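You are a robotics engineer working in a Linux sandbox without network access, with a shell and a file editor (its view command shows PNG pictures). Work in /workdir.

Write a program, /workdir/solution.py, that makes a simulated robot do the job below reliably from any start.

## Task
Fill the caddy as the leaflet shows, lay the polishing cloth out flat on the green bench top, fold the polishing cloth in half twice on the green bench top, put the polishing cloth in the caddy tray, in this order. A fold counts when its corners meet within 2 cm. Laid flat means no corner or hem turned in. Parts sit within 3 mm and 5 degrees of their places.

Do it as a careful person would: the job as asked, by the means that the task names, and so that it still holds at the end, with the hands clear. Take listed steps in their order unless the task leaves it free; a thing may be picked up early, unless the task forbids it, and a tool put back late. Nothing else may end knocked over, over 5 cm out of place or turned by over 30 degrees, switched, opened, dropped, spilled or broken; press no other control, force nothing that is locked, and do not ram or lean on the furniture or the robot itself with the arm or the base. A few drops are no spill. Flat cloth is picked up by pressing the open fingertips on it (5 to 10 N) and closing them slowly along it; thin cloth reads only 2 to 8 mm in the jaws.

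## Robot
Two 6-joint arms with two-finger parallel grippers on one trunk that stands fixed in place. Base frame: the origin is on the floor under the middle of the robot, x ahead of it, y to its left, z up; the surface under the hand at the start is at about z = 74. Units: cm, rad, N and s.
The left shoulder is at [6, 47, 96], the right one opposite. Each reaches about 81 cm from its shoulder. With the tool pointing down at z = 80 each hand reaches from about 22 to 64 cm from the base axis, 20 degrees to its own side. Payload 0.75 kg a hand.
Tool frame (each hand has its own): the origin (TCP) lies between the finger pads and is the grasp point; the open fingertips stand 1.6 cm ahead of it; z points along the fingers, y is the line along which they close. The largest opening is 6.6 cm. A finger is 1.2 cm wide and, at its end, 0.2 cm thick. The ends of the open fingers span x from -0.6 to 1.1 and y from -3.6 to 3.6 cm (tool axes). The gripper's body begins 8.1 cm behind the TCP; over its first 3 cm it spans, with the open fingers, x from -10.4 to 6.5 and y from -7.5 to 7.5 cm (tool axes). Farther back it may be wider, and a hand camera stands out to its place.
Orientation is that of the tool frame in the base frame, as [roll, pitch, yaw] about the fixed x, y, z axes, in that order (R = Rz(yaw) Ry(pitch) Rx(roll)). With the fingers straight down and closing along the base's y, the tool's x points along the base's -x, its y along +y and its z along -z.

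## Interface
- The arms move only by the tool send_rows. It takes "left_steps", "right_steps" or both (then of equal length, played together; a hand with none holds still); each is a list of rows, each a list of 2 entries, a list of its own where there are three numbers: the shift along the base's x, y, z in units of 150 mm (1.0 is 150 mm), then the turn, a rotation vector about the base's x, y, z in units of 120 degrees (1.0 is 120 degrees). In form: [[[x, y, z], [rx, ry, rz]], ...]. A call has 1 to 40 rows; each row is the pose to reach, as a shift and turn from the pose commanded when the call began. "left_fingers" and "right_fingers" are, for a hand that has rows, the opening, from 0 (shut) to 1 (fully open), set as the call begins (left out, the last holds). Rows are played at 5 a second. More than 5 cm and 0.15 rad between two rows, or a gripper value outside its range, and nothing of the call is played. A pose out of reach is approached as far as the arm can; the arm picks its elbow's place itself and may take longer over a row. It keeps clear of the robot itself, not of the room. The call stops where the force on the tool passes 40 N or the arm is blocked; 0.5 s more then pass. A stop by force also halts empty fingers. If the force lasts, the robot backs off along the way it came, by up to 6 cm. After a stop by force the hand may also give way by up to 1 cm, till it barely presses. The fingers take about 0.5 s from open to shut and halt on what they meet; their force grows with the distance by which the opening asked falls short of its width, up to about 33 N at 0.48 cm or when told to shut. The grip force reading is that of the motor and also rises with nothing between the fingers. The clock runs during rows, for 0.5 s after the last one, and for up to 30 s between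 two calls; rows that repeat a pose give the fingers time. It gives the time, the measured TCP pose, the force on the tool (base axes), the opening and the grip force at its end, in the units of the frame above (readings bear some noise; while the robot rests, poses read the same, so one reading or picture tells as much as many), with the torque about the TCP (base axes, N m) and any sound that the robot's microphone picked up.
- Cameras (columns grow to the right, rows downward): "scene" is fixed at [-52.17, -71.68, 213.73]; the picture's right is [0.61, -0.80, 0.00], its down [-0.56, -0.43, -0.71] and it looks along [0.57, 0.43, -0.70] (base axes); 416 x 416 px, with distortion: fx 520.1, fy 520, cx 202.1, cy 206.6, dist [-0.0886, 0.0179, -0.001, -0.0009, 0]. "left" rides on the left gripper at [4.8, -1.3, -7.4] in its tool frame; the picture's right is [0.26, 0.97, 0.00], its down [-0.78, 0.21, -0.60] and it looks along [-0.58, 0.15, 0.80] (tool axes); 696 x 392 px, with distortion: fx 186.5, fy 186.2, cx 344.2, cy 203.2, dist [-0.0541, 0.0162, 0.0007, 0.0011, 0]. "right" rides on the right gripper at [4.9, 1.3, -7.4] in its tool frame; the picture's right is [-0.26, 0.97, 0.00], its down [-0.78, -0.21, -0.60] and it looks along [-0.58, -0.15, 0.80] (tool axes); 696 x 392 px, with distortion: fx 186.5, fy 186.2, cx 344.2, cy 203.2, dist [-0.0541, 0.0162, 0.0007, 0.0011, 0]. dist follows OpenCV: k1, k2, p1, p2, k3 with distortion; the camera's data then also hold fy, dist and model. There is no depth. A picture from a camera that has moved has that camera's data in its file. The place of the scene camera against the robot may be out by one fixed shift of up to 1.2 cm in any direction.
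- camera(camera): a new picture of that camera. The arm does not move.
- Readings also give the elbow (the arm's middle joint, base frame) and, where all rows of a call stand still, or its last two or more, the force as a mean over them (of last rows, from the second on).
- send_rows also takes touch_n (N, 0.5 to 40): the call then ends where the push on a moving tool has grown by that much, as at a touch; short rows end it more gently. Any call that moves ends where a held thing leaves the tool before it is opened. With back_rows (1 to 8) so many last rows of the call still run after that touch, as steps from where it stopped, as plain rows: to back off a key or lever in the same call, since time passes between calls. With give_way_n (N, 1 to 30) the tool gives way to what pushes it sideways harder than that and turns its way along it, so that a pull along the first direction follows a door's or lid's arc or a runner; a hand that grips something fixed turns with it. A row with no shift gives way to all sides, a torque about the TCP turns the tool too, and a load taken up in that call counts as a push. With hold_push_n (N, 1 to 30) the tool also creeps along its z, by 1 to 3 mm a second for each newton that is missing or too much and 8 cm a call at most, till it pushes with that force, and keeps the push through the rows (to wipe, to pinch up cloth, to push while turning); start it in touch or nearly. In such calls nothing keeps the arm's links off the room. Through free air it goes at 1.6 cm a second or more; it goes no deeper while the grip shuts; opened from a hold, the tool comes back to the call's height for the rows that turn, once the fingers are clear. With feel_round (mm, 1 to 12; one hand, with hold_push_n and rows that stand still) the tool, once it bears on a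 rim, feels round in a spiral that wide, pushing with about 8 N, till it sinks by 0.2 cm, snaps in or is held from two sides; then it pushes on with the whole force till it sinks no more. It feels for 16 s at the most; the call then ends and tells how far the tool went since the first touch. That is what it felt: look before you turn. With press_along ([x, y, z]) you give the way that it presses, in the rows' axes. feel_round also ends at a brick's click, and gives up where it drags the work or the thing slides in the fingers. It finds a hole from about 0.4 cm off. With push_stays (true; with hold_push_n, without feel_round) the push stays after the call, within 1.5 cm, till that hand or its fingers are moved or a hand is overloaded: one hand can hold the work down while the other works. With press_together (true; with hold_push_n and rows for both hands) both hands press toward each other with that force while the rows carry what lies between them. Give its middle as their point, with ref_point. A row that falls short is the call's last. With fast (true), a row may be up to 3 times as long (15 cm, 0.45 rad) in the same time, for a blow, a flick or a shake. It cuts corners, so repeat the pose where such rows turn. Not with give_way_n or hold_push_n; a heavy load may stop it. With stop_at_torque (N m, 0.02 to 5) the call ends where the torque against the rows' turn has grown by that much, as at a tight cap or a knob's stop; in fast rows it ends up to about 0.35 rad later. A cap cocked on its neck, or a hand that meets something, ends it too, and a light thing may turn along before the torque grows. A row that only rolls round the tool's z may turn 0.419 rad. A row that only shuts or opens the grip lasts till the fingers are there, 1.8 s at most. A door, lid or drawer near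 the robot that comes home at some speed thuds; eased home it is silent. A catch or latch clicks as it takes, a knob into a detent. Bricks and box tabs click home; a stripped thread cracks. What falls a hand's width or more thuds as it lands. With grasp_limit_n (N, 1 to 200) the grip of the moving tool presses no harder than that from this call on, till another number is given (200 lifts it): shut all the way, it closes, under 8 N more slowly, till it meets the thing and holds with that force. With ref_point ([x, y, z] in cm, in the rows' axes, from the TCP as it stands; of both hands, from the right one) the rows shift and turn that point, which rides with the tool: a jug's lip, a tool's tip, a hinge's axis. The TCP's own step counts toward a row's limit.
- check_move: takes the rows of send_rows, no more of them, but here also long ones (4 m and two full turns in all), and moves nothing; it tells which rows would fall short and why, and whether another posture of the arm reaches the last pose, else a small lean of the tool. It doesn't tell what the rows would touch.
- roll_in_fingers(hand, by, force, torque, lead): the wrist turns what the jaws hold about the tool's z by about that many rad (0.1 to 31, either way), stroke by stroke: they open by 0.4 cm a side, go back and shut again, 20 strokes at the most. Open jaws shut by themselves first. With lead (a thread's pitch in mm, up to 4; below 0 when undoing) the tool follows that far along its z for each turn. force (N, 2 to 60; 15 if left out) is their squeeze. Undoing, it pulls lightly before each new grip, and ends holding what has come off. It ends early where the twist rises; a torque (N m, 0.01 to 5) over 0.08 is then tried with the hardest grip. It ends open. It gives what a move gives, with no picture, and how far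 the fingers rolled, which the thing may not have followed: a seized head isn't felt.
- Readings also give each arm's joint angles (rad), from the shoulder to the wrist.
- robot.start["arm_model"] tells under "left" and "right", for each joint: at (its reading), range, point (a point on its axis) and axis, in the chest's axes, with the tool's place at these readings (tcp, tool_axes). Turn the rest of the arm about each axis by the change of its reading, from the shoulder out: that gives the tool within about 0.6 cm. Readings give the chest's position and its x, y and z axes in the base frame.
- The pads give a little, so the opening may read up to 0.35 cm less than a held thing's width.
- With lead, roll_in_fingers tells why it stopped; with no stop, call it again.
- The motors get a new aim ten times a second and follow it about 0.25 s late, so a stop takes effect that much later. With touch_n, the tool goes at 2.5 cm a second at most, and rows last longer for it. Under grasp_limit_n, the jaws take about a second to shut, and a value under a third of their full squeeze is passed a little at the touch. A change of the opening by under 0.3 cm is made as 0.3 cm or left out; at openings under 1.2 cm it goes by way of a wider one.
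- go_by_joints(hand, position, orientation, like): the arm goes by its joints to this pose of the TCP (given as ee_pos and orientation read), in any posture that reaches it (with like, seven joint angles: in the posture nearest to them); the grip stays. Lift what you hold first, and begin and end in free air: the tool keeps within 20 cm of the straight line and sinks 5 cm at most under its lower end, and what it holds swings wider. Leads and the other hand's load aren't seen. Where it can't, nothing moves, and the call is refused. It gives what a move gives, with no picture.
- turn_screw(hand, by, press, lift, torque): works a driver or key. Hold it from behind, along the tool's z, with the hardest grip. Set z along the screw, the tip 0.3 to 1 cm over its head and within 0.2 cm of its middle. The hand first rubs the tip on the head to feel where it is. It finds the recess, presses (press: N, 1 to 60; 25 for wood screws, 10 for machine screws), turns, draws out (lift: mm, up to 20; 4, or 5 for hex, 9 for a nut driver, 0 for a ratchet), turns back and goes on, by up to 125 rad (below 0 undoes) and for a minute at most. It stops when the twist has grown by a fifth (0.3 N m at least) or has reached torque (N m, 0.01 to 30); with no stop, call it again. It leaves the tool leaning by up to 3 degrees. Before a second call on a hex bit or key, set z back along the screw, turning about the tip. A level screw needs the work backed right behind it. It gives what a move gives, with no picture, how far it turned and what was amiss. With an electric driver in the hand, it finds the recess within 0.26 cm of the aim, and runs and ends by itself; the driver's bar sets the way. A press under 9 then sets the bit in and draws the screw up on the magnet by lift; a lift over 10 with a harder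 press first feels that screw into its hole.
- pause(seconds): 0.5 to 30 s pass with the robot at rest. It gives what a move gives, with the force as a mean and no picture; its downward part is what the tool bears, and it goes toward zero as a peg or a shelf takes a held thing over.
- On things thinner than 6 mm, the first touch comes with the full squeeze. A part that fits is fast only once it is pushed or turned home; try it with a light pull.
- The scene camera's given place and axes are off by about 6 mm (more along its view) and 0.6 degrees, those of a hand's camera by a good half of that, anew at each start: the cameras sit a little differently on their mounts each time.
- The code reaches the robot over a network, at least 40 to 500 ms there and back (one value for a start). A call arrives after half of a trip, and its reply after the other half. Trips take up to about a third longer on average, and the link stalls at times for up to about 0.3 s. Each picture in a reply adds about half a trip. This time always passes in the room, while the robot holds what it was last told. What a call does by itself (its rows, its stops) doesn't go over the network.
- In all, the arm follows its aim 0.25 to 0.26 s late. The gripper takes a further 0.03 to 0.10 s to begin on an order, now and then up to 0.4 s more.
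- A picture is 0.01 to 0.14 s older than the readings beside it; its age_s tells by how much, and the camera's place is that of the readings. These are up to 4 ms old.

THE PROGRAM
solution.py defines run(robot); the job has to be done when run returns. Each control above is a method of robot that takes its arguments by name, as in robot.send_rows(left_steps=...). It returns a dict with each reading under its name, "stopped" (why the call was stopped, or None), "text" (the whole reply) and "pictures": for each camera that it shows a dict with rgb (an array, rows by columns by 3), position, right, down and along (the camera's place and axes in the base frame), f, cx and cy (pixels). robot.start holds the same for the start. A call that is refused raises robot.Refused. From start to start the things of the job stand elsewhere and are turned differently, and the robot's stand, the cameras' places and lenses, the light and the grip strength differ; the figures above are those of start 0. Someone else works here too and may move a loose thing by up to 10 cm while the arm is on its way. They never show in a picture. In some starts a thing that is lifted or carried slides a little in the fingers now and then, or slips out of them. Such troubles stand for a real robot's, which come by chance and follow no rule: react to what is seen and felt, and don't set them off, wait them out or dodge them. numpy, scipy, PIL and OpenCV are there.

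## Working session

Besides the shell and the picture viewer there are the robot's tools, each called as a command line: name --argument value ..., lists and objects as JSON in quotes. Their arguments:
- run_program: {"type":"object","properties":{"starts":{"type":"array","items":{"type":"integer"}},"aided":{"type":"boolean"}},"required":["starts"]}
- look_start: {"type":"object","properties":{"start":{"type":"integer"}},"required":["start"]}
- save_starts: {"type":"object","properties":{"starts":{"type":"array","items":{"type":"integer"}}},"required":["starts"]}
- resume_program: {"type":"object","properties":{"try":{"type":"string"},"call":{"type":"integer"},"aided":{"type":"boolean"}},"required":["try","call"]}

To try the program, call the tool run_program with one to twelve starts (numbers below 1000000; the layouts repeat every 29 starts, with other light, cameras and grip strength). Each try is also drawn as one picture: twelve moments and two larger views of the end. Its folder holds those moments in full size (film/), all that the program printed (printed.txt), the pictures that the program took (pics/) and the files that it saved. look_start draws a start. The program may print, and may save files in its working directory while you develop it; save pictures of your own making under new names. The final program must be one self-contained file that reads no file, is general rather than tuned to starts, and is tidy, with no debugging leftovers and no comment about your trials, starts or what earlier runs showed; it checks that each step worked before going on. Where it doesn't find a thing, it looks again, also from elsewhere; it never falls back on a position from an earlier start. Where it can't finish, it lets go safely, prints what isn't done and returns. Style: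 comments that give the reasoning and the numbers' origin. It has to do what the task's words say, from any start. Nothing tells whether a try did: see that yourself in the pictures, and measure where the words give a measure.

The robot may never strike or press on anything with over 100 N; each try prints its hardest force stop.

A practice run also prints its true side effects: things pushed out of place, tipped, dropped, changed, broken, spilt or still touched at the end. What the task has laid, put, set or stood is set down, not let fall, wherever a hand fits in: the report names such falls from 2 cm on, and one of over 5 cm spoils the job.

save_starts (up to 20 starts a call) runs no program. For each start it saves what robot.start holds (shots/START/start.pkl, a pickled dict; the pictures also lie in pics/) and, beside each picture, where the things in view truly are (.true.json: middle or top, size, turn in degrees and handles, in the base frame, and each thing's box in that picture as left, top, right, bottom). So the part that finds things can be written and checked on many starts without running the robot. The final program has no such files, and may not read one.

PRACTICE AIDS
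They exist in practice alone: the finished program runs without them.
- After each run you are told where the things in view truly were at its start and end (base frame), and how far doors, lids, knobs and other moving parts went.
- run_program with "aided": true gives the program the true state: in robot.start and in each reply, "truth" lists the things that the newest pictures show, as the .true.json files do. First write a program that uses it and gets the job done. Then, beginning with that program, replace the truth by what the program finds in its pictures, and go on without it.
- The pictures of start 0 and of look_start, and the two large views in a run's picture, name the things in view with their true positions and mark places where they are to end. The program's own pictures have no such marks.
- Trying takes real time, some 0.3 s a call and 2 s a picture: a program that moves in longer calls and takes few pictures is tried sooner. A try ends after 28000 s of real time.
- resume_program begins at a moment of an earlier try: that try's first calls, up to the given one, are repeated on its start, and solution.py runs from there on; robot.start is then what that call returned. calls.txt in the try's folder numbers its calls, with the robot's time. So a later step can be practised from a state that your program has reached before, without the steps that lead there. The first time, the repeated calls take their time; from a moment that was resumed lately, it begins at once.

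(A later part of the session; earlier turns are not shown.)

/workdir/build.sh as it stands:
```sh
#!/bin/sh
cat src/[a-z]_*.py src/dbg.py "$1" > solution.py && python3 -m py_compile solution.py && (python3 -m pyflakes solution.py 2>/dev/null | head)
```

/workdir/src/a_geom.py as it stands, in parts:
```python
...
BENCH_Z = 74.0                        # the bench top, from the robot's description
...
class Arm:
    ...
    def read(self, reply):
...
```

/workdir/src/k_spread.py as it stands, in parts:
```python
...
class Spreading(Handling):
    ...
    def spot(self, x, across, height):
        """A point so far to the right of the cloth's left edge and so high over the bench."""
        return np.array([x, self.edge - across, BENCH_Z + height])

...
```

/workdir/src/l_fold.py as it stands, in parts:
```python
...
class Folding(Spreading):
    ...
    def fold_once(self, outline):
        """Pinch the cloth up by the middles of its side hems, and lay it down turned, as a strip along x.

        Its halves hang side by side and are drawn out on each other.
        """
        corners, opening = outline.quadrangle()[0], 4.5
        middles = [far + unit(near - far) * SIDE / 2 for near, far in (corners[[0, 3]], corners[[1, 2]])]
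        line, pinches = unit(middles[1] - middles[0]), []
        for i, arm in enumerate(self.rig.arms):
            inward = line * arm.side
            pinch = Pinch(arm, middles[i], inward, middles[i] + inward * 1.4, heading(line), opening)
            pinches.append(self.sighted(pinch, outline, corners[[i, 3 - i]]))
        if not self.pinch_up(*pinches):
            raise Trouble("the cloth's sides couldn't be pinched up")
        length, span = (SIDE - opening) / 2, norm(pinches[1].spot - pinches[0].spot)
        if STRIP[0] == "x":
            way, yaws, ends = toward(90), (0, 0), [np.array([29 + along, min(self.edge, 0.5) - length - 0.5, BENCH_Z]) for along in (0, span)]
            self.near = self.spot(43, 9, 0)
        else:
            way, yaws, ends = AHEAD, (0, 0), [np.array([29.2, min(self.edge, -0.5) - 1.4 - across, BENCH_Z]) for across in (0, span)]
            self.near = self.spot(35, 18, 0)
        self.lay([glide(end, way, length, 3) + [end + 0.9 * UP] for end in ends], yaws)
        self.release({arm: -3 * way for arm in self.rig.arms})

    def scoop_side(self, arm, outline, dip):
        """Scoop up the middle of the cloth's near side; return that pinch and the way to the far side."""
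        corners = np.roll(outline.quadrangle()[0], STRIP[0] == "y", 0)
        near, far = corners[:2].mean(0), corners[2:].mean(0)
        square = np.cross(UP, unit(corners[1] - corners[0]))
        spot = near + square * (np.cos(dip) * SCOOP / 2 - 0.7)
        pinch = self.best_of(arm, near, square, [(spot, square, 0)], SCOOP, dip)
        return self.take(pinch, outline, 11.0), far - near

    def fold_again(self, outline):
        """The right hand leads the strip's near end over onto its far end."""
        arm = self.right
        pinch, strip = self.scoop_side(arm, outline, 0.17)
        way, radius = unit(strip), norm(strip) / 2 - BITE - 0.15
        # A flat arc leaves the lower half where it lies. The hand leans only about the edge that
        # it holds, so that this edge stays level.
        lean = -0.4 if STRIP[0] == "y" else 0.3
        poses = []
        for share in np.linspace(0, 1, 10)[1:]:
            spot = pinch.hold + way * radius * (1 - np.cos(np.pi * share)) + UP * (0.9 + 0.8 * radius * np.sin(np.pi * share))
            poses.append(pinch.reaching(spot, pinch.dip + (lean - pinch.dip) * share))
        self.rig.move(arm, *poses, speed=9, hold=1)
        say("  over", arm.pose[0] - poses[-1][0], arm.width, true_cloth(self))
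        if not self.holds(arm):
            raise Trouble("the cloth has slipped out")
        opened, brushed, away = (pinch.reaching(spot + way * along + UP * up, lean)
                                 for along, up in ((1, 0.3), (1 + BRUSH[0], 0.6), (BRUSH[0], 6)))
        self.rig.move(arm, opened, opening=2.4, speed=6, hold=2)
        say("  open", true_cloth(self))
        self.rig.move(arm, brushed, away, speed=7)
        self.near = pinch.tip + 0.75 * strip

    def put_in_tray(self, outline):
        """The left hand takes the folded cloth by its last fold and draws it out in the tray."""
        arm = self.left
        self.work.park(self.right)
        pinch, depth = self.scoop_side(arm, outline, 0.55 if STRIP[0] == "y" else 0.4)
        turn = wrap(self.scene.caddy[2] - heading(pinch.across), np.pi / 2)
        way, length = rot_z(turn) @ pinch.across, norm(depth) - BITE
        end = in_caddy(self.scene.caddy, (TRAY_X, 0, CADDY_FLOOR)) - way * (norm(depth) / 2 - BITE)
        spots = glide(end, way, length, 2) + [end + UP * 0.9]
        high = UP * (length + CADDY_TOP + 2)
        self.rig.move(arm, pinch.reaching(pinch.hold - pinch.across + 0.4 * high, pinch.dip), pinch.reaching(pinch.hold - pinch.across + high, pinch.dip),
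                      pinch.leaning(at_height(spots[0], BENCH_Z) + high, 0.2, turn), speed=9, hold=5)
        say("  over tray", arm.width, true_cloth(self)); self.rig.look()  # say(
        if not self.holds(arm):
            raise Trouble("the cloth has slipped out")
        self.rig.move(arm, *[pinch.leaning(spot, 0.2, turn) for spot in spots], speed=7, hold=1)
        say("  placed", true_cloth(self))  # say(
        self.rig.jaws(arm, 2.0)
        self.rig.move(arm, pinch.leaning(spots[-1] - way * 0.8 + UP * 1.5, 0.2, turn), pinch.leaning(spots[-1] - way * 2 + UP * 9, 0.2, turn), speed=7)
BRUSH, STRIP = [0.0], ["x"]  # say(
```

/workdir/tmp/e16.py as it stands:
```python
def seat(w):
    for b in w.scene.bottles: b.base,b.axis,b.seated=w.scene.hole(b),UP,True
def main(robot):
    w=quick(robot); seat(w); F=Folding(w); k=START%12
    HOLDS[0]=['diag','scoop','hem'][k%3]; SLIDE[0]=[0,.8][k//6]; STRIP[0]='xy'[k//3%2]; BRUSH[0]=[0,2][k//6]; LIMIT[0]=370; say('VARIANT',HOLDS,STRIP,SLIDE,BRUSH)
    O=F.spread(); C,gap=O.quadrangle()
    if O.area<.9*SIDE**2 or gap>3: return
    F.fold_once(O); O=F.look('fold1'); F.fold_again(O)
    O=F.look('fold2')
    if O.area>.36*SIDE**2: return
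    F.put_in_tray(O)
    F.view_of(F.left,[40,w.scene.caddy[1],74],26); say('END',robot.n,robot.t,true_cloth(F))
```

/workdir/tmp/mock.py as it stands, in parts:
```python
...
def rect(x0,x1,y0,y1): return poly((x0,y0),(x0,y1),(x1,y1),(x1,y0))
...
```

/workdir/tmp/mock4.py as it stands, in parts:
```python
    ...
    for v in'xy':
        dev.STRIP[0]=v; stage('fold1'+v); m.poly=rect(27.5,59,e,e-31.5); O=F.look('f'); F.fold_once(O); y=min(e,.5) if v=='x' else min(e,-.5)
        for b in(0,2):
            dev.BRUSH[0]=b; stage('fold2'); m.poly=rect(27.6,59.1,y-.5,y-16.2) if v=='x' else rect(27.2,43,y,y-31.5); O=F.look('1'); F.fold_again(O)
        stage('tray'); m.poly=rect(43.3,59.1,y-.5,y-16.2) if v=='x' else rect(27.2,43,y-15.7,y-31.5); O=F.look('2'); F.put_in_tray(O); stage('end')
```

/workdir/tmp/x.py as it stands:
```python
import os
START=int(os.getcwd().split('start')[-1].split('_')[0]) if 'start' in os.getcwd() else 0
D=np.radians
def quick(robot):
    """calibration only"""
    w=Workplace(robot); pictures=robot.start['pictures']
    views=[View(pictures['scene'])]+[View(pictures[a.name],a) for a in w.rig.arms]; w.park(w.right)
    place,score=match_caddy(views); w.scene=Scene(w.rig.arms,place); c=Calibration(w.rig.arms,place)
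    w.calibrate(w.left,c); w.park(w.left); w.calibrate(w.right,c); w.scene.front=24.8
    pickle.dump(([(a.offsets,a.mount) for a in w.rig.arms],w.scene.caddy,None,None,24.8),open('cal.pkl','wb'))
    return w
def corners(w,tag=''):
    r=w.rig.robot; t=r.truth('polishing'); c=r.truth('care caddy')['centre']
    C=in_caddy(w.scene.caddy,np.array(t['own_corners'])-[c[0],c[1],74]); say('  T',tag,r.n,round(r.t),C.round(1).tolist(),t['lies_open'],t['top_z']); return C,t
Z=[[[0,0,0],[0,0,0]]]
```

```bash
cd /workdir; python3 - <<'E'
s=open('src/l_fold.py').read()
s=s.replace("[np.array([29.2, min(self.edge, -0.5) - 1.4 - across, BENCH_Z]) for across in (0, span)]","[self.spot(29.2, 2.5 + across, 0) for across in (0, span)]")
s=s.replace("def scoop_side(self, arm, outline, dip):","def scoop_side(self, arm, outline, side, dip):").replace('STRIP[0] == "y", 0)','-side, 0)')
s=s.replace("self.scoop_side(arm, outline, 0.17)",'self.scoop_side(arm, outline, int(STRIP[0] == "y"), 0.17)')
s=s.replace('lean = -0.4 if STRIP[0] == "y" else 0.3','lean = -0.05 if STRIP[0] == "y" else 0.3')
s=s.replace('self.scoop_side(arm, outline, 0.55 if STRIP[0] == "y" else 0.4)','self.scoop_side(arm, outline, *((3, 0.25) if STRIP[0] == "y" else (0, 0.4)))')
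s=s.replace("np.array([29 + along, min(self.edge, 0.5) - length - 0.5, BENCH_Z])","np.array([28.5 + along, min(self.edge + 1, 0.5) - length - 0.5, BENCH_Z])")
open('src/l_fold.py','w').write(s)
s=open('tmp/mock4.py').read()
s=s.replace("y=min(e,.5) if v=='x' else min(e,-.5)","y=min(e+1,.5) if v=='x' else e-1.1").replace("rect(27.2,43,y-15.7,y-31.5)","rect(27.2,43,y,y-15.7)").replace("rect(27.6,59.1","rect(27.1,58.6").replace("rect(43.3,59.1","rect(42.8,58.6")
open('tmp/mock4.py','w').write(s)
E
cd tmp; python3 mock4.py 14 19 29 -v -f | grep -e "^--\|MOCK\|dip\|Trace\|Error\|Trouble\|===\|hover"|cut -c1-150 | sed 's/  dip//' | tr '\n' ' ' | sed 's/--/\n--/g'
```

```text
===== 14 
-- fold1x 4 
-- fold2 52   hover right 30 [0.0, 0.0] 0.9399999976158142 yaw [90.0, 0.0, -0.0] c1 [-0.0, 7.8]  0.18 0.0  0.2 0.0  0.21 0.0  0.23 0.0  0.24 0.0  0.26 0.0  0.27 0.0  0.29 0.0  0.39 0.0  0.45 0.0  0.42 0.0  0.33 0.0 
-- fold2 85   hover right 45 [0.2, 0.0] 0.9800000190734863 yaw [90.0, 0.0, 0.0] c0 [0.1, -7.8]  0.18 0.0  0.2 0.0  0.21 0.0  0.23 0.0  0.24 0.0  0.26 0.0  0.27 0.0  0.29 0.0  0.39 0.0  0.45 0.0  0.6 0.0  0.42 0.0 
-- tray 113   hover left 59 [0.0, 0.0] 0.9599999785423279 yaw [-90.0, 20.0, -0.0] c0 [-0.0, -7.8]  0.4 0.35  0.4 0.35 
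-- end 151 
-- fold1y 151 
-- fold2 196   hover right 94 [0.2, 0.0] 0.9399999976158142 yaw [-0.0, 0.0, 0.0] c2 [-7.7, -0.0]  0.15 0.0  0.12 0.0  0.1 0.0  0.07 0.0  0.05 0.0  0.02 0.0  -0.0 0.0  -0.03 0.0  -0.05 0.0  -0.05 0.0  -0.05 0.0  -0.05 0.0 
-- fold2 225   hover right 109 [0.2, 0.0] 0.9599999785423279 yaw [0.0, 0.0, 0.0] c2 [-7.7, -0.0]  0.15 0.0  0.12 0.0  0.1 0.0  0.07 0.0  0.05 0.0  0.02 0.0  -0.0 0.0  -0.03 0.0  -0.05 0.0  -0.05 0.0  -0.05 0.0  -0.05 0.0 
-- tray 254   hover left 123 [0.0, -0.2] 0.949999988079071 yaw [-0.0, 0.0, -0.0] c3 [-7.8, -0.1]  0.25 0.0  0.25 0.0 
-- end 290 ===== 19 
-- fold1x 4 
-- fold2 50   hover right 32 [0.2, 0.2] 0.9200000166893005 yaw [90.0, 0.0, -0.0] c0 [0.1, -7.6]  0.18 0.0  0.2 0.0  0.21 0.0  0.23 0.0  0.24 0.0  0.26 0.0  0.27 0.0  0.32 0.0  0.42 0.0  0.48 0.0  0.48 0.0  0.36 0.0 
-- fold2 85   hover right 47 [0.2, 0.2] 0.949999988079071 yaw [90.0, 0.0, -0.0] c0 [0.1, -7.7]  0.18 0.0  0.2 0.0  0.21 0.0  0.23 0.0  0.24 0.0  0.26 0.0  0.27 0.0  0.32 0.0  0.45 0.0  0.51 0.0  0.63 0.0  0.45 0.0 
-- tray 113   hover left 61 [0.0, 0.0] 0.9700000286102295 yaw [-90.0, 20.0, -0.0] c1 [-0.0, 7.8]  0.4 0.35  0.4 0.35 
-- end 152 
-- fold1y 152 
-- fold2 199   hover right 98 [0.0, 0.0] 0.949999988079071 yaw [-0.0, 0.0, 0.0] c2 [-7.8, -0.0]  0.15 0.0  0.12 0.0  0.1 0.0  0.07 0.0  0.05 0.0  0.02 0.0  -0.0 0.0  -0.03 0.0  -0.05 0.0  -0.05 0.0  -0.05 0.0  -0.05 0.0 
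-- fold2 228   hover right 113 [0.2, 0.0] 0.9300000071525574 yaw [1.0, 0.0, 0.0] c2 [-7.7, -0.0]  0.15 0.0  0.12 0.0  0.1 0.0  0.07 0.0  0.05 0.0  0.02 0.0  -0.0 0.0  -0.03 0.0  -0.05 0.0  -0.05 0.0  0.01 0.0  -0.05 0.0 
-- tray 257   hover left 127 [0.0, -0.2] 0.9599999785423279 yaw [-0.0, 0.0, -0.0] c3 [-7.8, -0.1]  0.25 0.0  0.25 0.0 
-- end 293 ===== 29 
-- fold1x 4 
-- fold2 48   hover right 30 [0.2, 0.2] 0.9200000166893005 yaw [90.0, 0.0, -0.0] c0 [0.1, -7.6]  0.18 0.0  0.2 0.0  0.21 0.0  0.23 0.0  0.24 0.0  0.26 0.0  0.27 0.0  0.32 0.0  0.42 0.0  0.48 0.0  0.48 0.0  0.36 0.0 
-- fold2 83   hover right 45 [0.2, 0.2] 0.949999988079071 yaw [90.0, 0.0, -0.0] c0 [0.1, -7.7]  0.18 0.0  0.2 0.0  0.21 0.0  0.23 0.0  0.24 0.0  0.26 0.0  0.27 0.0  0.32 0.0  0.45 0.0  0.51 0.0  0.63 0.0  0.45 0.0 
-- tray 111   hover left 59 [0.0, 0.0] 0.9700000286102295 yaw [-90.0, 20.0, -0.0] c1 [-0.0, 7.8]  0.4 0.35  0.4 0.35 
-- end 150 
-- fold1y 150 
-- fold2 198   hover right 96 [0.0, 0.0] 0.949999988079071 yaw [-0.0, 0.0, 0.0] c2 [-7.8, -0.0]  0.15 0.0  0.12 0.0  0.1 0.0  0.07 0.0  0.05 0.0  0.02 0.0  -0.0 0.0  -0.03 0.0  -0.05 0.0  -0.05 0.0  -0.05 0.0  -0.05 0.0 
-- fold2 227   hover right 111 [0.2, 0.0] 0.9300000071525574 yaw [1.0, 0.0, 0.0] c2 [-7.7, -0.0]  0.15 0.0  0.12 0.0  0.1 0.0  0.07 0.0  0.05 0.0  0.02 0.0  -0.0 0.0  -0.03 0.0  -0.05 0.0  -0.05 0.0  0.01 0.0  -0.05 0.0 
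-- tray 256   hover left 125 [0.0, -0.2] 0.9599999785423279 yaw [-0.0, 0.0, -0.0] c3 [-7.8, -0.1]  0.25 0.0  0.25 0.0 
-- end 293 
```

```bash
cd /workdir; (cd tmp; python3 mock4.py 19 | tail -42 | tr '\n' ' '); cat tmp/x.py tmp/e16.py > tmp/e.py; ./build.sh tmp/e.py
```

```text
===== 19 -- open_out 4   MOCK hands 1.4 [ 44.21 -17.83  86.7 ] cpu 2.0687644481658936 -- open_out 136   MOCK hands 1.4 [ 44.21 -17.83  86.7 ] cpu 2.487799644470215 -- diag 308 -- diag 367 -- scoop 429 -- scoop 488 -- hem 546   MOCK hands 1.7 [ 38.31 -18.1   92.62] -- hem 604 -- turn 663 -- turn 720 -- fold1x 778 -- fold2 829 -- fold2 863 -- tray 892 -- end 930 -- fold1y 930 -- fold2 978 -- fold2 1007 -- tray 1036 -- end 1072 
```

run_program --starts '[444,445,446,447,448,449,450,451,452,453,454,455]' --aided true

```text
start 444: the program ran to its end; ended at 509 s after 238 calls; force stops 0; side effects: none; picture: runs/023_start444/film.png
truly, at the start (base frame, cm): lemon oil bottle middle [67.3, 49.2, 75.4], turned -91.0 degrees; paste wax jar middle [34.6, 44.0, 78.2], turned 95.0 degrees; nut lubricant stick middle [42.2, 54.5, 78.0], turned -19.0 degrees; lacquer gloss bottle middle [51.6, 61.5, 75.6], turned -1.0 degrees; string cleaner bottle middle [33.1, 52.2, 79.7], turned 112.0 degrees; polishing cloth middle [55.7, -24.7, 75.9], its own corners [[50.2, -20.1, 74.1], [46.4, -28.8, 74.1], [63.3, -29.1, 74.1], [61.2, -13.4, 74.1]], 26% lying open; green bench top top [64.8, 8.5, 74.0], turned 90.0 degrees; caddy tray top [40.3, 29.0, 74.6], turned -90.0 degrees; care caddy middle [44.3, 29.0, 75.6], turned -90.0 degrees; brown work board middle [44.9, 48.3, 74.6], turned -91.0 degrees
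truly, at the end (base frame, cm): lemon oil bottle middle [67.3, 49.2, 75.4], turned -91.0 degrees; paste wax jar middle [34.6, 44.0, 78.2], turned 95.0 degrees; nut lubricant stick middle [42.2, 54.5, 78.0], turned -19.0 degrees; lacquer gloss bottle middle [51.6, 61.5, 75.6], turned -1.0 degrees; string cleaner bottle middle [33.1, 52.2, 79.7], turned 112.0 degrees; polishing cloth middle [36.4, -11.2, 76.8], its own corners [[35.6, -13.1, 74.1], [35.7, -15.8, 74.1], [39.5, -3.6, 74.1], [35.3, -9.8, 74.1]], 18% lying open; green bench top top [64.8, 8.5, 74.0], turned 90.0 degrees; caddy tray top [40.3, 29.0, 74.6], turned -90.0 degrees; brown work board middle [44.9, 48.3, 74.6], turned -91.0 degrees; care caddy middle [44.3, 29.0, 75.6], turned -90.0 degrees

start 445: the program ran to its end; ended at 58 s after 21 calls; force stops 0; side effects: none; picture: runs/023_start445/film.png
truly, at the start (base frame, cm): lemon oil bottle middle [43.5, 39.4, 78.7], turned 89.0 degrees; paste wax jar middle [35.2, 28.8, 78.2], turned 11.0 degrees; nut lubricant stick middle [57.5, 35.6, 79.2], turned 23.0 degrees; lacquer gloss bottle middle [54.9, 29.3, 80.7], turned -135.0 degrees; string cleaner bottle middle [61.3, 43.7, 75.2], turned -179.0 degrees; polishing cloth middle [47.9, -40.8, 75.9], its own corners [[40.6, -36.2, 74.2], [39.3, -45.9, 74.1], [55.9, -41.4, 74.1], [51.7, -28.3, 74.1]], 26% lying open; green bench top top [64.8, -6.5, 74.0], turned 90.0 degrees; caddy tray top [40.3, 14.0, 74.6], turned -90.0 degrees; care caddy middle [44.3, 14.0, 75.6], turned -90.0 degrees
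truly, at the end (base frame, cm): lemon oil bottle middle [43.5, 39.4, 78.7], turned 89.0 degrees; paste wax jar middle [35.2, 28.8, 78.2], turned 11.0 degrees; nut lubricant stick middle [57.5, 35.6, 79.2], turned 23.0 degrees; lacquer gloss bottle middle [54.9, 29.3, 80.7], turned -135.0 degrees; string cleaner bottle middle [61.3, 43.7, 75.2], turned -179.0 degrees; polishing cloth middle [47.9, -40.8, 75.9], its own corners [[40.6, -36.2, 74.2], [39.3, -45.9, 74.1], [55.9, -41.4, 74.1], [51.7, -28.3, 74.1]], 26% lying open; green bench top top [64.8, -6.5, 74.0], turned 90.0 degrees; caddy tray top [40.3, 14.0, 74.6], turned -90.0 degrees; care caddy middle [44.3, 14.0, 75.6], turned -90.0 degrees; brown work board middle [47.3, 32.9, 74.6], turned -87.0 degrees; folded red t-shirt middle [46.2, -69.4, 76.9], turned -89.0 degrees; folded red t-shirt middle [47.9, -68.9, 74.9], turned -91.0 degrees; caddy leaflet middle [77.3, 17.8, 87.3], turned -85.0 degrees
EXC ~~~~~~~~~~~^^^^^^^^^^
  File "solution.py", line 1440, in calibrate
    raise Trouble(f"the {arm.name} camera didn't make out the caddy")
<run_path>.Trouble: the left camera didn't make out the caddy

start 446: the program ran to its end; ended at 506 s after 237 calls; force stops 0; side effects: none; picture: runs/023_start446/film.png
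truly, at the start (base frame, cm): lemon oil bottle middle [56.6, 36.3, 79.9], turned -13.0 degrees; paste wax jar middle [31.7, 45.9, 75.9], turned -179.0 degrees; nut lubricant stick middle [62.0, 33.2, 78.0], turned -144.0 degrees; lacquer gloss bottle middle [31.0, 36.0, 80.7], turned -146.0 degrees; string cleaner bottle middle [47.9, 47.3, 75.2], turned -4.0 degrees; polishing cloth middle [46.0, -33.7, 75.8], its own corners [[37.7, -31.4, 74.1], [38.5, -41.0, 75.0], [53.7, -32.0, 74.1], [46.3, -23.8, 75.5]], 29% lying open; green bench top top [64.8, -1.5, 74.0], turned 90.0 degrees; caddy tray top [40.3, 19.0, 74.6], turned -90.0 degrees; brown work board middle [44.4, 37.4, 74.6], turned -87.0 degrees; care caddy middle [44.3, 19.0, 75.6], turned -90.0 degrees; caddy leaflet middle [78.4, 24.0, 87.3], turned -84.0 degrees
truly, at the end (base frame, cm): lemon oil bottle middle [56.6, 36.3, 79.9], turned -13.0 degrees; paste wax jar middle [31.7, 45.9, 75.9], turned -179.0 degrees; nut lubricant stick middle [62.0, 33.2, 78.0], turned -144.0 degrees; lacquer gloss bottle middle [31.0, 36.0, 80.7], turned -146.0 degrees; string cleaner bottle middle [47.9, 47.3, 75.2], turned -4.0 degrees; polishing cloth middle [33.8, -11.1, 76.0], its own corners [[36.9, -15.4, 74.6], [33.1, -18.8, 74.1], [35.6, -11.9, 74.5], [39.4, -6.7, 74.1]], 21% lying open; green bench top top [64.8, -1.5, 74.0], turned 90.0 degrees; caddy tray top [40.3, 19.0, 74.6], turned -90.0 degrees; brown work board middle [44.4, 37.4, 74.6], turned -87.0 degrees

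start 447: the program ran to its end; ended at 554 s after 240 calls; force stops 0; side effects: none; picture: runs/023_start447/film.png
truly, at the start (base frame, cm): lemon oil bottle middle [60.4, 43.0, 79.9], turned -120.0 degrees; paste wax jar middle [31.4, 41.0, 78.2], turned 14.0 degrees; nut lubricant stick middle [43.4, 45.1, 78.0], turned -98.0 degrees; lacquer gloss bottle middle [58.4, 34.3, 80.7], turned 147.0 degrees; string cleaner bottle middle [38.5, 39.7, 79.7], turned 71.0 degrees; polishing cloth middle [55.8, -34.2, 75.9], its own corners [[49.3, -30.6, 74.1], [45.3, -36.9, 75.0], [64.6, -34.5, 74.1], [59.6, -23.7, 74.1]], 26% lying open; green bench top top [64.8, -1.5, 74.0], turned 90.0 degrees; caddy tray top [40.3, 19.0, 74.6], turned -90.0 degrees; care caddy middle [44.3, 19.0, 75.6], turned -90.0 degrees
truly, at the end (base frame, cm): lemon oil bottle middle [60.4, 43.0, 79.9], turned -120.0 degrees; paste wax jar middle [31.4, 41.0, 78.2], turned 14.0 degrees; nut lubricant stick middle [43.4, 45.1, 78.0], turned -98.0 degrees; lacquer gloss bottle middle [58.4, 34.3, 80.7], turned 147.0 degrees; string cleaner bottle middle [38.5, 39.7, 79.7], turned 71.0 degrees; polishing cloth middle [36.9, -10.5, 76.3], its own corners [[25.3, -14.7, 74.1], [39.7, -10.2, 74.2], [39.5, -3.8, 74.1], [37.0, -8.1, 76.1]], 17% lying open; green bench top top [64.8, -1.5, 74.0], turned 90.0 degrees; caddy tray top [40.3, 19.0, 74.6], turned -90.0 degrees; brown work board middle [45.3, 38.5, 74.6], turned -90.0 degrees

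start 448: the program ran to its end; ended at 520 s after 236 calls; force stops 0; side effects: none; picture: runs/023_start448/film.png
truly, at the start (base frame, cm): lemon oil bottle middle [48.0, 39.3, 79.9], turned -90.0 degrees; paste wax jar middle [34.6, 37.2, 78.2], turned -19.0 degrees; nut lubricant stick middle [47.2, 44.7, 78.0], turned 53.0 degrees; lacquer gloss bottle middle [34.1, 51.1, 75.6], turned 1.0 degrees; string cleaner bottle middle [40.5, 43.0, 79.7], turned 133.0 degrees; polishing cloth middle [51.3, -33.2, 76.0], its own corners [[46.4, -28.1, 74.1], [41.3, -35.4, 75.0], [59.1, -36.2, 74.1], [55.9, -23.6, 74.1]], 25% lying open; green bench top top [64.8, -1.5, 74.0], turned 90.0 degrees; caddy tray top [40.3, 19.0, 74.6], turned -90.0 degrees; care caddy middle [44.3, 19.0, 75.6], turned -90.0 degrees; brown work board middle [45.3, 38.5, 74.6], turned -90.0 degrees
truly, at the end (base frame, cm): lemon oil bottle middle [48.0, 39.3, 79.9], turned -90.0 degrees; paste wax jar middle [34.6, 37.2, 78.2], turned -19.0 degrees; nut lubricant stick middle [47.2, 44.7, 78.0], turned 53.0 degrees; lacquer gloss bottle middle [34.1, 51.1, 75.6], turned 1.0 degrees; string cleaner bottle middle [40.5, 43.0, 79.7], turned 133.0 degrees; polishing cloth middle [37.3, -8.6, 76.5], its own corners [[36.2, -15.2, 74.3], [35.0, -15.4, 74.1], [44.0, -6.1, 74.1], [37.1, -7.1, 74.2]], 22% lying open; green bench top top [64.8, -1.5, 74.0], turned 90.0 degrees; caddy tray top [40.3, 19.0, 74.6], turned -90.0 degrees; brown work board middle [45.3, 38.5, 74.6], turned -90.0 degrees; care caddy middle [44.3, 19.0, 75.6], turned -90.0 degrees

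start 449: the program ran to its end; ended at 465 s after 237 calls; force stops 0; side effects: none; picture: runs/023_start449/film.png
truly, at the start (base frame, cm): lemon oil bottle middle [52.3, 31.4, 78.2], turned 3.0 degrees; paste wax jar middle [32.5, 49.8, 75.9], turned 3.0 degrees; nut lubricant stick middle [62.1, 32.7, 78.0], turned -24.0 degrees; lacquer gloss bottle middle [34.1, 34.8, 80.7], turned -109.0 degrees; string cleaner bottle middle [62.9, 37.6, 78.5], turned -167.0 degrees; polishing cloth middle [44.8, -34.4, 76.2], its own corners [[36.6, -30.1, 74.1], [36.8, -40.2, 75.0], [49.5, -31.6, 74.1], [47.5, -21.3, 74.1]], 22% lying open; green bench top top [64.8, -1.5, 74.0], turned 90.0 degrees; caddy tray top [40.3, 19.0, 74.6], turned -90.0 degrees; care caddy middle [44.3, 19.0, 75.6], turned -90.0 degrees; brown work board middle [45.3, 38.5, 74.6], turned -90.0 degrees
truly, at the end (base frame, cm): lemon oil bottle middle [52.3, 31.4, 78.2], turned 3.0 degrees; paste wax jar middle [32.5, 49.8, 75.9], turned 3.0 degrees; nut lubricant stick middle [62.1, 32.7, 78.0], turned -24.0 degrees; lacquer gloss bottle middle [34.1, 34.8, 80.7], turned -109.0 degrees; string cleaner bottle middle [62.9, 37.6, 78.5], turned -167.0 degrees; polishing cloth middle [37.5, -10.0, 76.4], its own corners [[31.0, -9.2, 74.1], [36.8, -14.1, 74.1], [39.4, -4.1, 74.7], [36.8, -7.0, 74.1]], 15% lying open; green bench top top [64.8, -1.5, 74.0], turned 90.0 degrees; caddy tray top [40.3, 19.0, 74.6], turned -90.0 degrees; brown work board middle [45.3, 38.5, 74.6], turned -90.0 degrees

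start 450: the program ran to its end; ended at 472 s after 238 calls; force stops 0; side effects: none; picture: runs/023_start450/film.png
truly, at the start (base frame, cm): lemon oil bottle middle [30.6, 33.6, 77.4], turned -176.0 degrees; paste wax jar middle [52.6, 36.1, 78.2], turned -54.0 degrees; nut lubricant stick middle [62.7, 40.2, 78.0], turned 134.0 degrees; lacquer gloss bottle middle [30.5, 41.1, 80.7], turned 25.0 degrees; string cleaner bottle middle [55.1, 41.7, 79.7], turned -77.0 degrees; polishing cloth middle [49.7, -32.3, 75.8], its own corners [[45.0, -25.9, 74.1], [38.8, -31.9, 74.9], [57.5, -36.2, 74.1], [54.8, -22.0, 74.1]], 26% lying open; green bench top top [64.8, -1.5, 74.0], turned 90.0 degrees; caddy tray top [40.3, 19.0, 74.6], turned -90.0 degrees; care caddy middle [44.3, 19.0, 75.6], turned -90.0 degrees; brown work board middle [45.3, 38.5, 74.6], turned -90.0 degrees
truly, at the end (base frame, cm): lemon oil bottle middle [30.6, 33.6, 77.4], turned -176.0 degrees; paste wax jar middle [52.6, 36.1, 78.2], turned -54.0 degrees; nut lubricant stick middle [62.7, 40.2, 78.0], turned 134.0 degrees; lacquer gloss bottle middle [30.5, 41.1, 80.7], turned 25.0 degrees; string cleaner bottle middle [55.1, 41.7, 79.7], turned -77.0 degrees; polishing cloth middle [35.8, -10.1, 77.1], its own corners [[35.1, -9.6, 74.1], [31.5, -16.6, 74.1], [38.0, -7.0, 74.1], [32.4, -6.9, 74.1]], 16% lying open; green bench top top [64.8, -1.5, 74.0], turned 90.0 degrees; caddy tray top [40.3, 19.0, 74.6], turned -90.0 degrees; brown work board middle [45.3, 38.5, 74.6], turned -90.0 degrees

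start 451: the program ran to its end; ended at 387 s after 160 calls; force stops 0; side effects: none; picture: runs/023_start451/film.png
truly, at the start (base frame, cm): lemon oil bottle middle [66.2, 45.0, 78.1], turned 133.0 degrees; paste wax jar middle [33.6, 51.1, 78.2], turned -132.0 degrees; nut lubricant stick middle [57.0, 42.4, 77.4], turned 66.0 degrees; lacquer gloss bottle middle [46.2, 55.4, 79.5], turned -179.0 degrees; string cleaner bottle middle [26.0, 45.0, 75.2], turned -177.0 degrees; polishing cloth middle [49.0, -20.6, 76.0], its own corners [[43.7, -15.6, 74.1], [40.2, -24.2, 74.4], [56.5, -25.1, 74.1], [51.0, -9.0, 74.1]], 22% lying open; green bench top top [64.8, 8.5, 74.0], turned 90.0 degrees; caddy tray top [40.3, 29.0, 74.6], turned -90.0 degrees; brown work board middle [45.3, 48.5, 74.6], turned -90.0 degrees; care caddy middle [44.3, 29.0, 75.6], turned -90.0 degrees; caddy leaflet middle [77.4, 35.7, 87.3], turned -84.0 degrees
truly, at the end (base frame, cm): lemon oil bottle middle [66.2, 45.0, 78.1], turned 133.0 degrees; paste wax jar middle [33.6, 51.1, 78.2], turned -132.0 degrees; nut lubricant stick middle [57.0, 42.4, 77.4], turned 66.0 degrees; lacquer gloss bottle middle [46.2, 55.4, 79.5], turned -179.0 degrees; string cleaner bottle middle [26.0, 45.0, 75.2], turned -177.0 degrees; polishing cloth middle [37.7, -10.9, 76.2], its own corners [[41.6, -8.4, 74.1], [44.2, -8.6, 75.4], [40.2, -7.0, 74.1], [32.4, -10.2, 74.1]], 18% lying open; green bench top top [64.8, 8.5, 74.0], turned 90.0 degrees; caddy tray top [40.3, 29.0, 74.6], turned -90.0 degrees; brown work board middle [45.3, 48.5, 74.6], turned -90.0 degrees; care caddy middle [44.3, 29.0, 75.6], turned -90.0 degrees

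start 452: the program ran to its end; ended at 565 s after 238 calls; force stops 0; side effects: none; picture: runs/023_start452/film.png
truly, at the start (base frame, cm): lemon oil bottle middle [59.2, 34.7, 79.9], turned -45.0 degrees; paste wax jar middle [29.9, 49.6, 75.9], turned 180.0 degrees; nut lubricant stick middle [34.5, 34.0, 79.2], turned 35.0 degrees; lacquer gloss bottle middle [56.7, 39.8, 80.7], turned -90.0 degrees; string cleaner bottle middle [58.7, 49.0, 75.2], turned 1.0 degrees; polishing cloth middle [45.3, -31.5, 75.9], its own corners [[37.4, -28.4, 74.1], [37.4, -37.7, 74.3], [55.7, -30.3, 74.1], [43.9, -19.8, 74.1]], 27% lying open; green bench top top [64.8, -1.5, 74.0], turned 90.0 degrees; caddy tray top [40.3, 19.0, 74.6], turned -90.0 degrees; brown work board middle [45.3, 38.5, 74.6], turned -90.0 degrees; care caddy middle [44.3, 19.0, 75.6], turned -90.0 degrees; caddy leaflet middle [77.4, 12.7, 87.3], turned -96.0 degrees
truly, at the end (base frame, cm): lemon oil bottle middle [59.2, 34.7, 79.9], turned -45.0 degrees; paste wax jar middle [29.9, 49.6, 75.9], turned 180.0 degrees; nut lubricant stick middle [34.5, 34.0, 79.2], turned 35.0 degrees; lacquer gloss bottle middle [56.7, 39.8, 80.7], turned -90.0 degrees; string cleaner bottle middle [58.7, 49.0, 75.2], turned 1.0 degrees; polishing cloth middle [35.2, -12.1, 77.0], its own corners [[27.8, -9.9, 74.1], [33.4, -11.2, 74.1], [43.9, -8.1, 74.1], [37.7, -10.8, 74.5]], 16% lying open; green bench top top [64.8, -1.5, 74.0], turned 90.0 degrees; caddy tray top [40.3, 19.0, 74.6], turned -90.0 degrees; brown work board middle [45.3, 38.5, 74.6], turned -90.0 degrees

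start 453: the program ran to its end; ended at 539 s after 203 calls; force stops 0; side effects: none; picture: runs/023_start453/film.png
truly, at the start (base frame, cm): lemon oil bottle middle [50.4, 42.7, 79.9], turned 168.0 degrees; paste wax jar middle [51.6, 35.4, 78.2], turned -148.0 degrees; nut lubricant stick middle [36.6, 48.6, 75.0], turned -3.0 degrees; lacquer gloss bottle middle [57.1, 50.9, 75.6], turned 176.0 degrees; string cleaner bottle middle [66.1, 36.6, 76.6], turned 118.0 degrees; polishing cloth middle [43.0, -33.9, 76.1], its own corners [[38.2, -29.5, 74.1], [34.2, -37.4, 74.4], [49.4, -34.6, 74.1], [48.4, -23.7, 74.1]], 21% lying open; green bench top top [64.8, -1.5, 74.0], turned 90.0 degrees; caddy tray top [40.3, 19.0, 74.6], turned -90.0 degrees; care caddy middle [44.3, 19.0, 75.6], turned -90.0 degrees; brown work board middle [45.9, 38.4, 74.6], turned -94.0 degrees
truly, at the end (base frame, cm): lemon oil bottle middle [50.4, 42.7, 79.9], turned 168.0 degrees; paste wax jar middle [51.6, 35.4, 78.2], turned -148.0 degrees; nut lubricant stick middle [36.6, 48.6, 75.0], turned -3.0 degrees; lacquer gloss bottle middle [57.1, 50.9, 75.6], turned 176.0 degrees; string cleaner bottle middle [66.1, 36.6, 76.6], turned 118.0 degrees; polishing cloth middle [42.8, -14.4, 74.3], its own corners [[52.9, 0.3, 75.3], [31.3, 2.6, 74.2], [26.6, -28.4, 74.3], [53.5, -24.9, 74.1]], 76% lying open; green bench top top [64.8, -1.5, 74.0], turned 90.0 degrees; caddy tray top [40.3, 19.0, 74.6], turned -90.0 degrees; brown work board middle [45.9, 38.4, 74.6], turned -94.0 degrees

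start 454: the program ran to its end; ended at 487 s after 237 calls; force stops 0; side effects: none; picture: runs/023_start454/film.png
truly, at the start (base frame, cm): lemon oil bottle middle [50.7, 41.4, 79.9], turned 30.0 degrees; paste wax jar middle [56.7, 49.5, 75.9], turned 177.0 degrees; nut lubricant stick middle [44.2, 40.3, 79.2], turned -166.0 degrees; lacquer gloss bottle middle [31.0, 37.5, 80.7], turned 129.0 degrees; string cleaner bottle middle [29.7, 42.9, 79.7], turned -171.0 degrees; polishing cloth middle [47.5, -31.8, 76.2], its own corners [[41.8, -24.8, 75.8], [38.2, -34.8, 74.1], [55.9, -32.7, 74.1], [53.8, -22.2, 74.1]], 23% lying open; green bench top top [64.8, -1.5, 74.0], turned 90.0 degrees; caddy tray top [40.3, 19.0, 74.6], turned -90.0 degrees; brown work board middle [45.3, 38.5, 74.6], turned -90.0 degrees; care caddy middle [44.3, 19.0, 75.6], turned -90.0 degrees
truly, at the end (base frame, cm): lemon oil bottle middle [50.7, 41.4, 79.9], turned 30.0 degrees; paste wax jar middle [56.7, 49.5, 75.9], turned 177.0 degrees; nut lubricant stick middle [44.2, 40.3, 79.2], turned -166.0 degrees; lacquer gloss bottle middle [31.0, 37.5, 80.7], turned 129.0 degrees; string cleaner bottle middle [29.7, 42.9, 79.7], turned -171.0 degrees; polishing cloth middle [35.8, -12.0, 75.9], its own corners [[27.8, -8.1, 74.1], [38.1, -18.3, 74.1], [40.6, -4.5, 74.1], [35.6, -7.6, 74.1]], 22% lying open; green bench top top [64.8, -1.5, 74.0], turned 90.0 degrees; caddy tray top [40.3, 19.0, 74.6], turned -90.0 degrees; brown work board middle [45.3, 38.5, 74.6], turned -90.0 degrees

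start 455: the program ran to its end; ended at 497 s after 204 calls; force stops 0; side effects: none; picture: runs/023_start455/film.png
truly, at the start (base frame, cm): lemon oil bottle middle [66.3, 36.0, 75.4], turned -90.0 degrees; paste wax jar middle [53.3, 29.0, 78.2], turned 95.0 degrees; nut lubricant stick middle [48.0, 39.3, 78.0], turned -63.0 degrees; lacquer gloss bottle middle [60.7, 30.0, 80.7], turned -113.0 degrees; string cleaner bottle middle [37.2, 29.8, 79.7], turned -90.0 degrees; polishing cloth middle [51.7, -36.5, 75.8], its own corners [[45.3, -33.0, 74.1], [44.3, -42.4, 74.7], [57.4, -34.5, 76.9], [52.7, -24.5, 74.1]], 24% lying open; green bench top top [64.8, -6.5, 74.0], turned 90.0 degrees; caddy tray top [40.3, 14.0, 74.6], turned -90.0 degrees; care caddy middle [44.3, 14.0, 75.6], turned -90.0 degrees
truly, at the end (base frame, cm): lemon oil bottle middle [66.3, 36.0, 75.4], turned -90.0 degrees; paste wax jar middle [53.3, 29.0, 78.2], turned 95.0 degrees; nut lubricant stick middle [48.0, 39.3, 78.0], turned -63.0 degrees; lacquer gloss bottle middle [60.7, 30.0, 80.7], turned -113.0 degrees; string cleaner bottle middle [37.2, 29.8, 79.7], turned -90.0 degrees; polishing cloth middle [41.2, -15.4, 74.5], its own corners [[33.5, 1.6, 74.1], [53.8, -3.4, 74.5], [53.0, -25.0, 74.1], [23.4, -27.8, 74.0]], 78% lying open; green bench top top [64.8, -6.5, 74.0], turned 90.0 degrees; caddy tray top [40.3, 14.0, 74.6], turned -90.0 degrees; brown work board middle [45.3, 33.2, 74.6], turned -90.0 degrees
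```

```bash
cd /workdir; grep -h "TROUBLE\|APEX\|HANG\|LOOK\|hover\|near" runs/023_start444/log.txt | cut -c1-220 | head -80; ls runs/023_start444; wc -l src/*.py
```

```text
LOOK heap 23 56.9 2 0.25 [17.17, 13.89, 19.29, 16.84] 5.88 T[[50.0,-19.9,0.1],[46.2,-28.6,0.1],[63.1,-28.8,0.1],[61.0,-13.1,0.1]] open 0.26 top 80.3
  near [[2.3, 'c0 [-0.1, 1.6]', -80], [3.54, 'c1 [-0.2, -0.7]', 18]] 11.61
HANG left 36 91.1 22.0 [39.8, 4.4, 108.0] T[[39.9,2.3,39.4],[46.5,3.3,42.0],[36.4,5.5,48.8],[37.2,5.6,43.3]] open 0.12 top 132.4
HANG left 49 116.7 22.4 [39.8, 4.8, 107.6] T[[39.9,2.4,39.5],[46.4,3.4,42.1],[36.4,5.5,48.9],[37.2,5.7,43.4]] open 0.13 top 132.5
HANG left 62 142.7 22.4 [39.8, 4.8, 107.6] T[[39.9,2.4,39.5],[46.5,3.4,42.0],[36.4,5.6,48.9],[37.2,5.7,43.4]] open 0.13 top 132.5
HANG left 75 168.1 22.4 [39.8, 5.2, 107.6] T[[39.9,2.5,39.4],[46.5,3.5,41.9],[36.4,5.6,48.8],[37.2,5.8,43.3]] open 0.13 top 132.4
HANG left 88 193.6 22.8 [39.8, 5.2, 107.2] T[[40.0,2.5,39.3],[46.5,3.5,41.9],[36.4,5.7,48.7],[37.2,5.8,43.2]] open 0.13 top 132.3
HANG left 101 219.0 22.4 [39.8, 4.8, 107.6] T[[40.0,2.5,39.3],[46.5,3.5,41.8],[36.5,5.7,48.7],[37.3,5.8,43.2]] open 0.13 top 132.3
HANG left 114 244.7 22.8 [39.8, 4.8, 107.2] T[[40.0,2.5,39.3],[46.5,3.5,41.8],[36.5,5.7,48.7],[37.3,5.8,43.2]] open 0.13 top 132.3
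TROUBLE two opposite corners were not found
LOOK let_go 130 287.9 1 0.19 [18.39, 12.33, 16.02, 10.45] 3.44 T[[36.2,-13.3,0.1],[35.7,-16.6,0.1],[40.1,-6.1,0.1],[38.8,-9.0,0.1]] open 0.2 top 80.9
  near [[4.32, 'c0 [-8.4, 4.1]', -62], [1.64, 'c1 [-11.0, 3.3]', 8]] 5.17
HANG left 144 325.4 22.0 [39.4, 4.4, 108.0] T[[43.6,3.0,45.5],[48.3,-1.3,42.0],[35.6,4.4,47.6],[40.1,3.8,46.7]] open 0.16 top 132.9
HANG left 157 348.1 22.4 [39.4, 4.8, 107.6] T[[43.6,3.1,45.4],[48.3,-1.2,41.9],[35.6,4.4,47.5],[40.1,3.9,46.6]] open 0.16 top 132.8
HANG left 170 373.9 22.8 [39.4, 5.2, 107.2] T[[43.6,3.1,45.4],[48.3,-1.2,41.9],[35.5,4.5,47.4],[40.1,4.0,46.5]] open 0.16 top 132.7
HANG left 183 396.5 22.4 [39.4, 4.8, 107.6] T[[43.6,3.1,45.3],[48.3,-1.2,41.9],[35.5,4.5,47.4],[40.1,4.0,46.5]] open 0.16 top 132.7
HANG left 196 419.3 22.4 [39.4, 4.8, 107.6] T[[43.6,3.1,45.3],[48.3,-1.2,41.9],[35.5,4.5,47.4],[40.1,4.0,46.5]] open 0.16 top 132.7
HANG left 209 441.9 22.4 [39.4, 4.8, 107.6] T[[43.6,3.1,45.3],[48.3,-1.2,41.9],[35.5,4.5,47.4],[40.1,4.0,46.5]] open 0.16 top 132.7
HANG left 222 464.8 22.4 [39.0, 4.4, 107.6] T[[43.6,3.1,45.3],[48.3,-1.2,41.9],[35.5,4.4,47.4],[40.1,4.0,46.5]] open 0.16 top 132.7
TROUBLE two opposite corners were not found
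LOOK let_go 238 508.4 1 0.16 [7.46, 12.02, 14.4, 18.24] 1.8 T[[35.4,-12.9,0.1],[35.5,-15.6,0.1],[39.3,-3.4,0.1],[35.1,-9.6,0.1]] open 0.18 top 83.3
cal.pkl
calls.txt
film
film.png
log.pkl
log.txt
pics
printed.txt
solution.py
top_0023.png
top_0130.png
top_0238.png
   361 src/a_geom.py
   163 src/b_view.py
   180 src/c_caddy.py
    24 src/cam.py
   339 src/d_bottle.py
    73 src/dbg.py
   143 src/e_scene.py
    37 src/expbase.py
   167 src/f_plan.py
   130 src/g_work.py
   212 src/h_fill.py
   138 src/i_cloth.py
   290 src/j_hands.py
   272 src/k_spread.py
    33 src/kin.py
    96 src/l_fold.py
  2658 total
```

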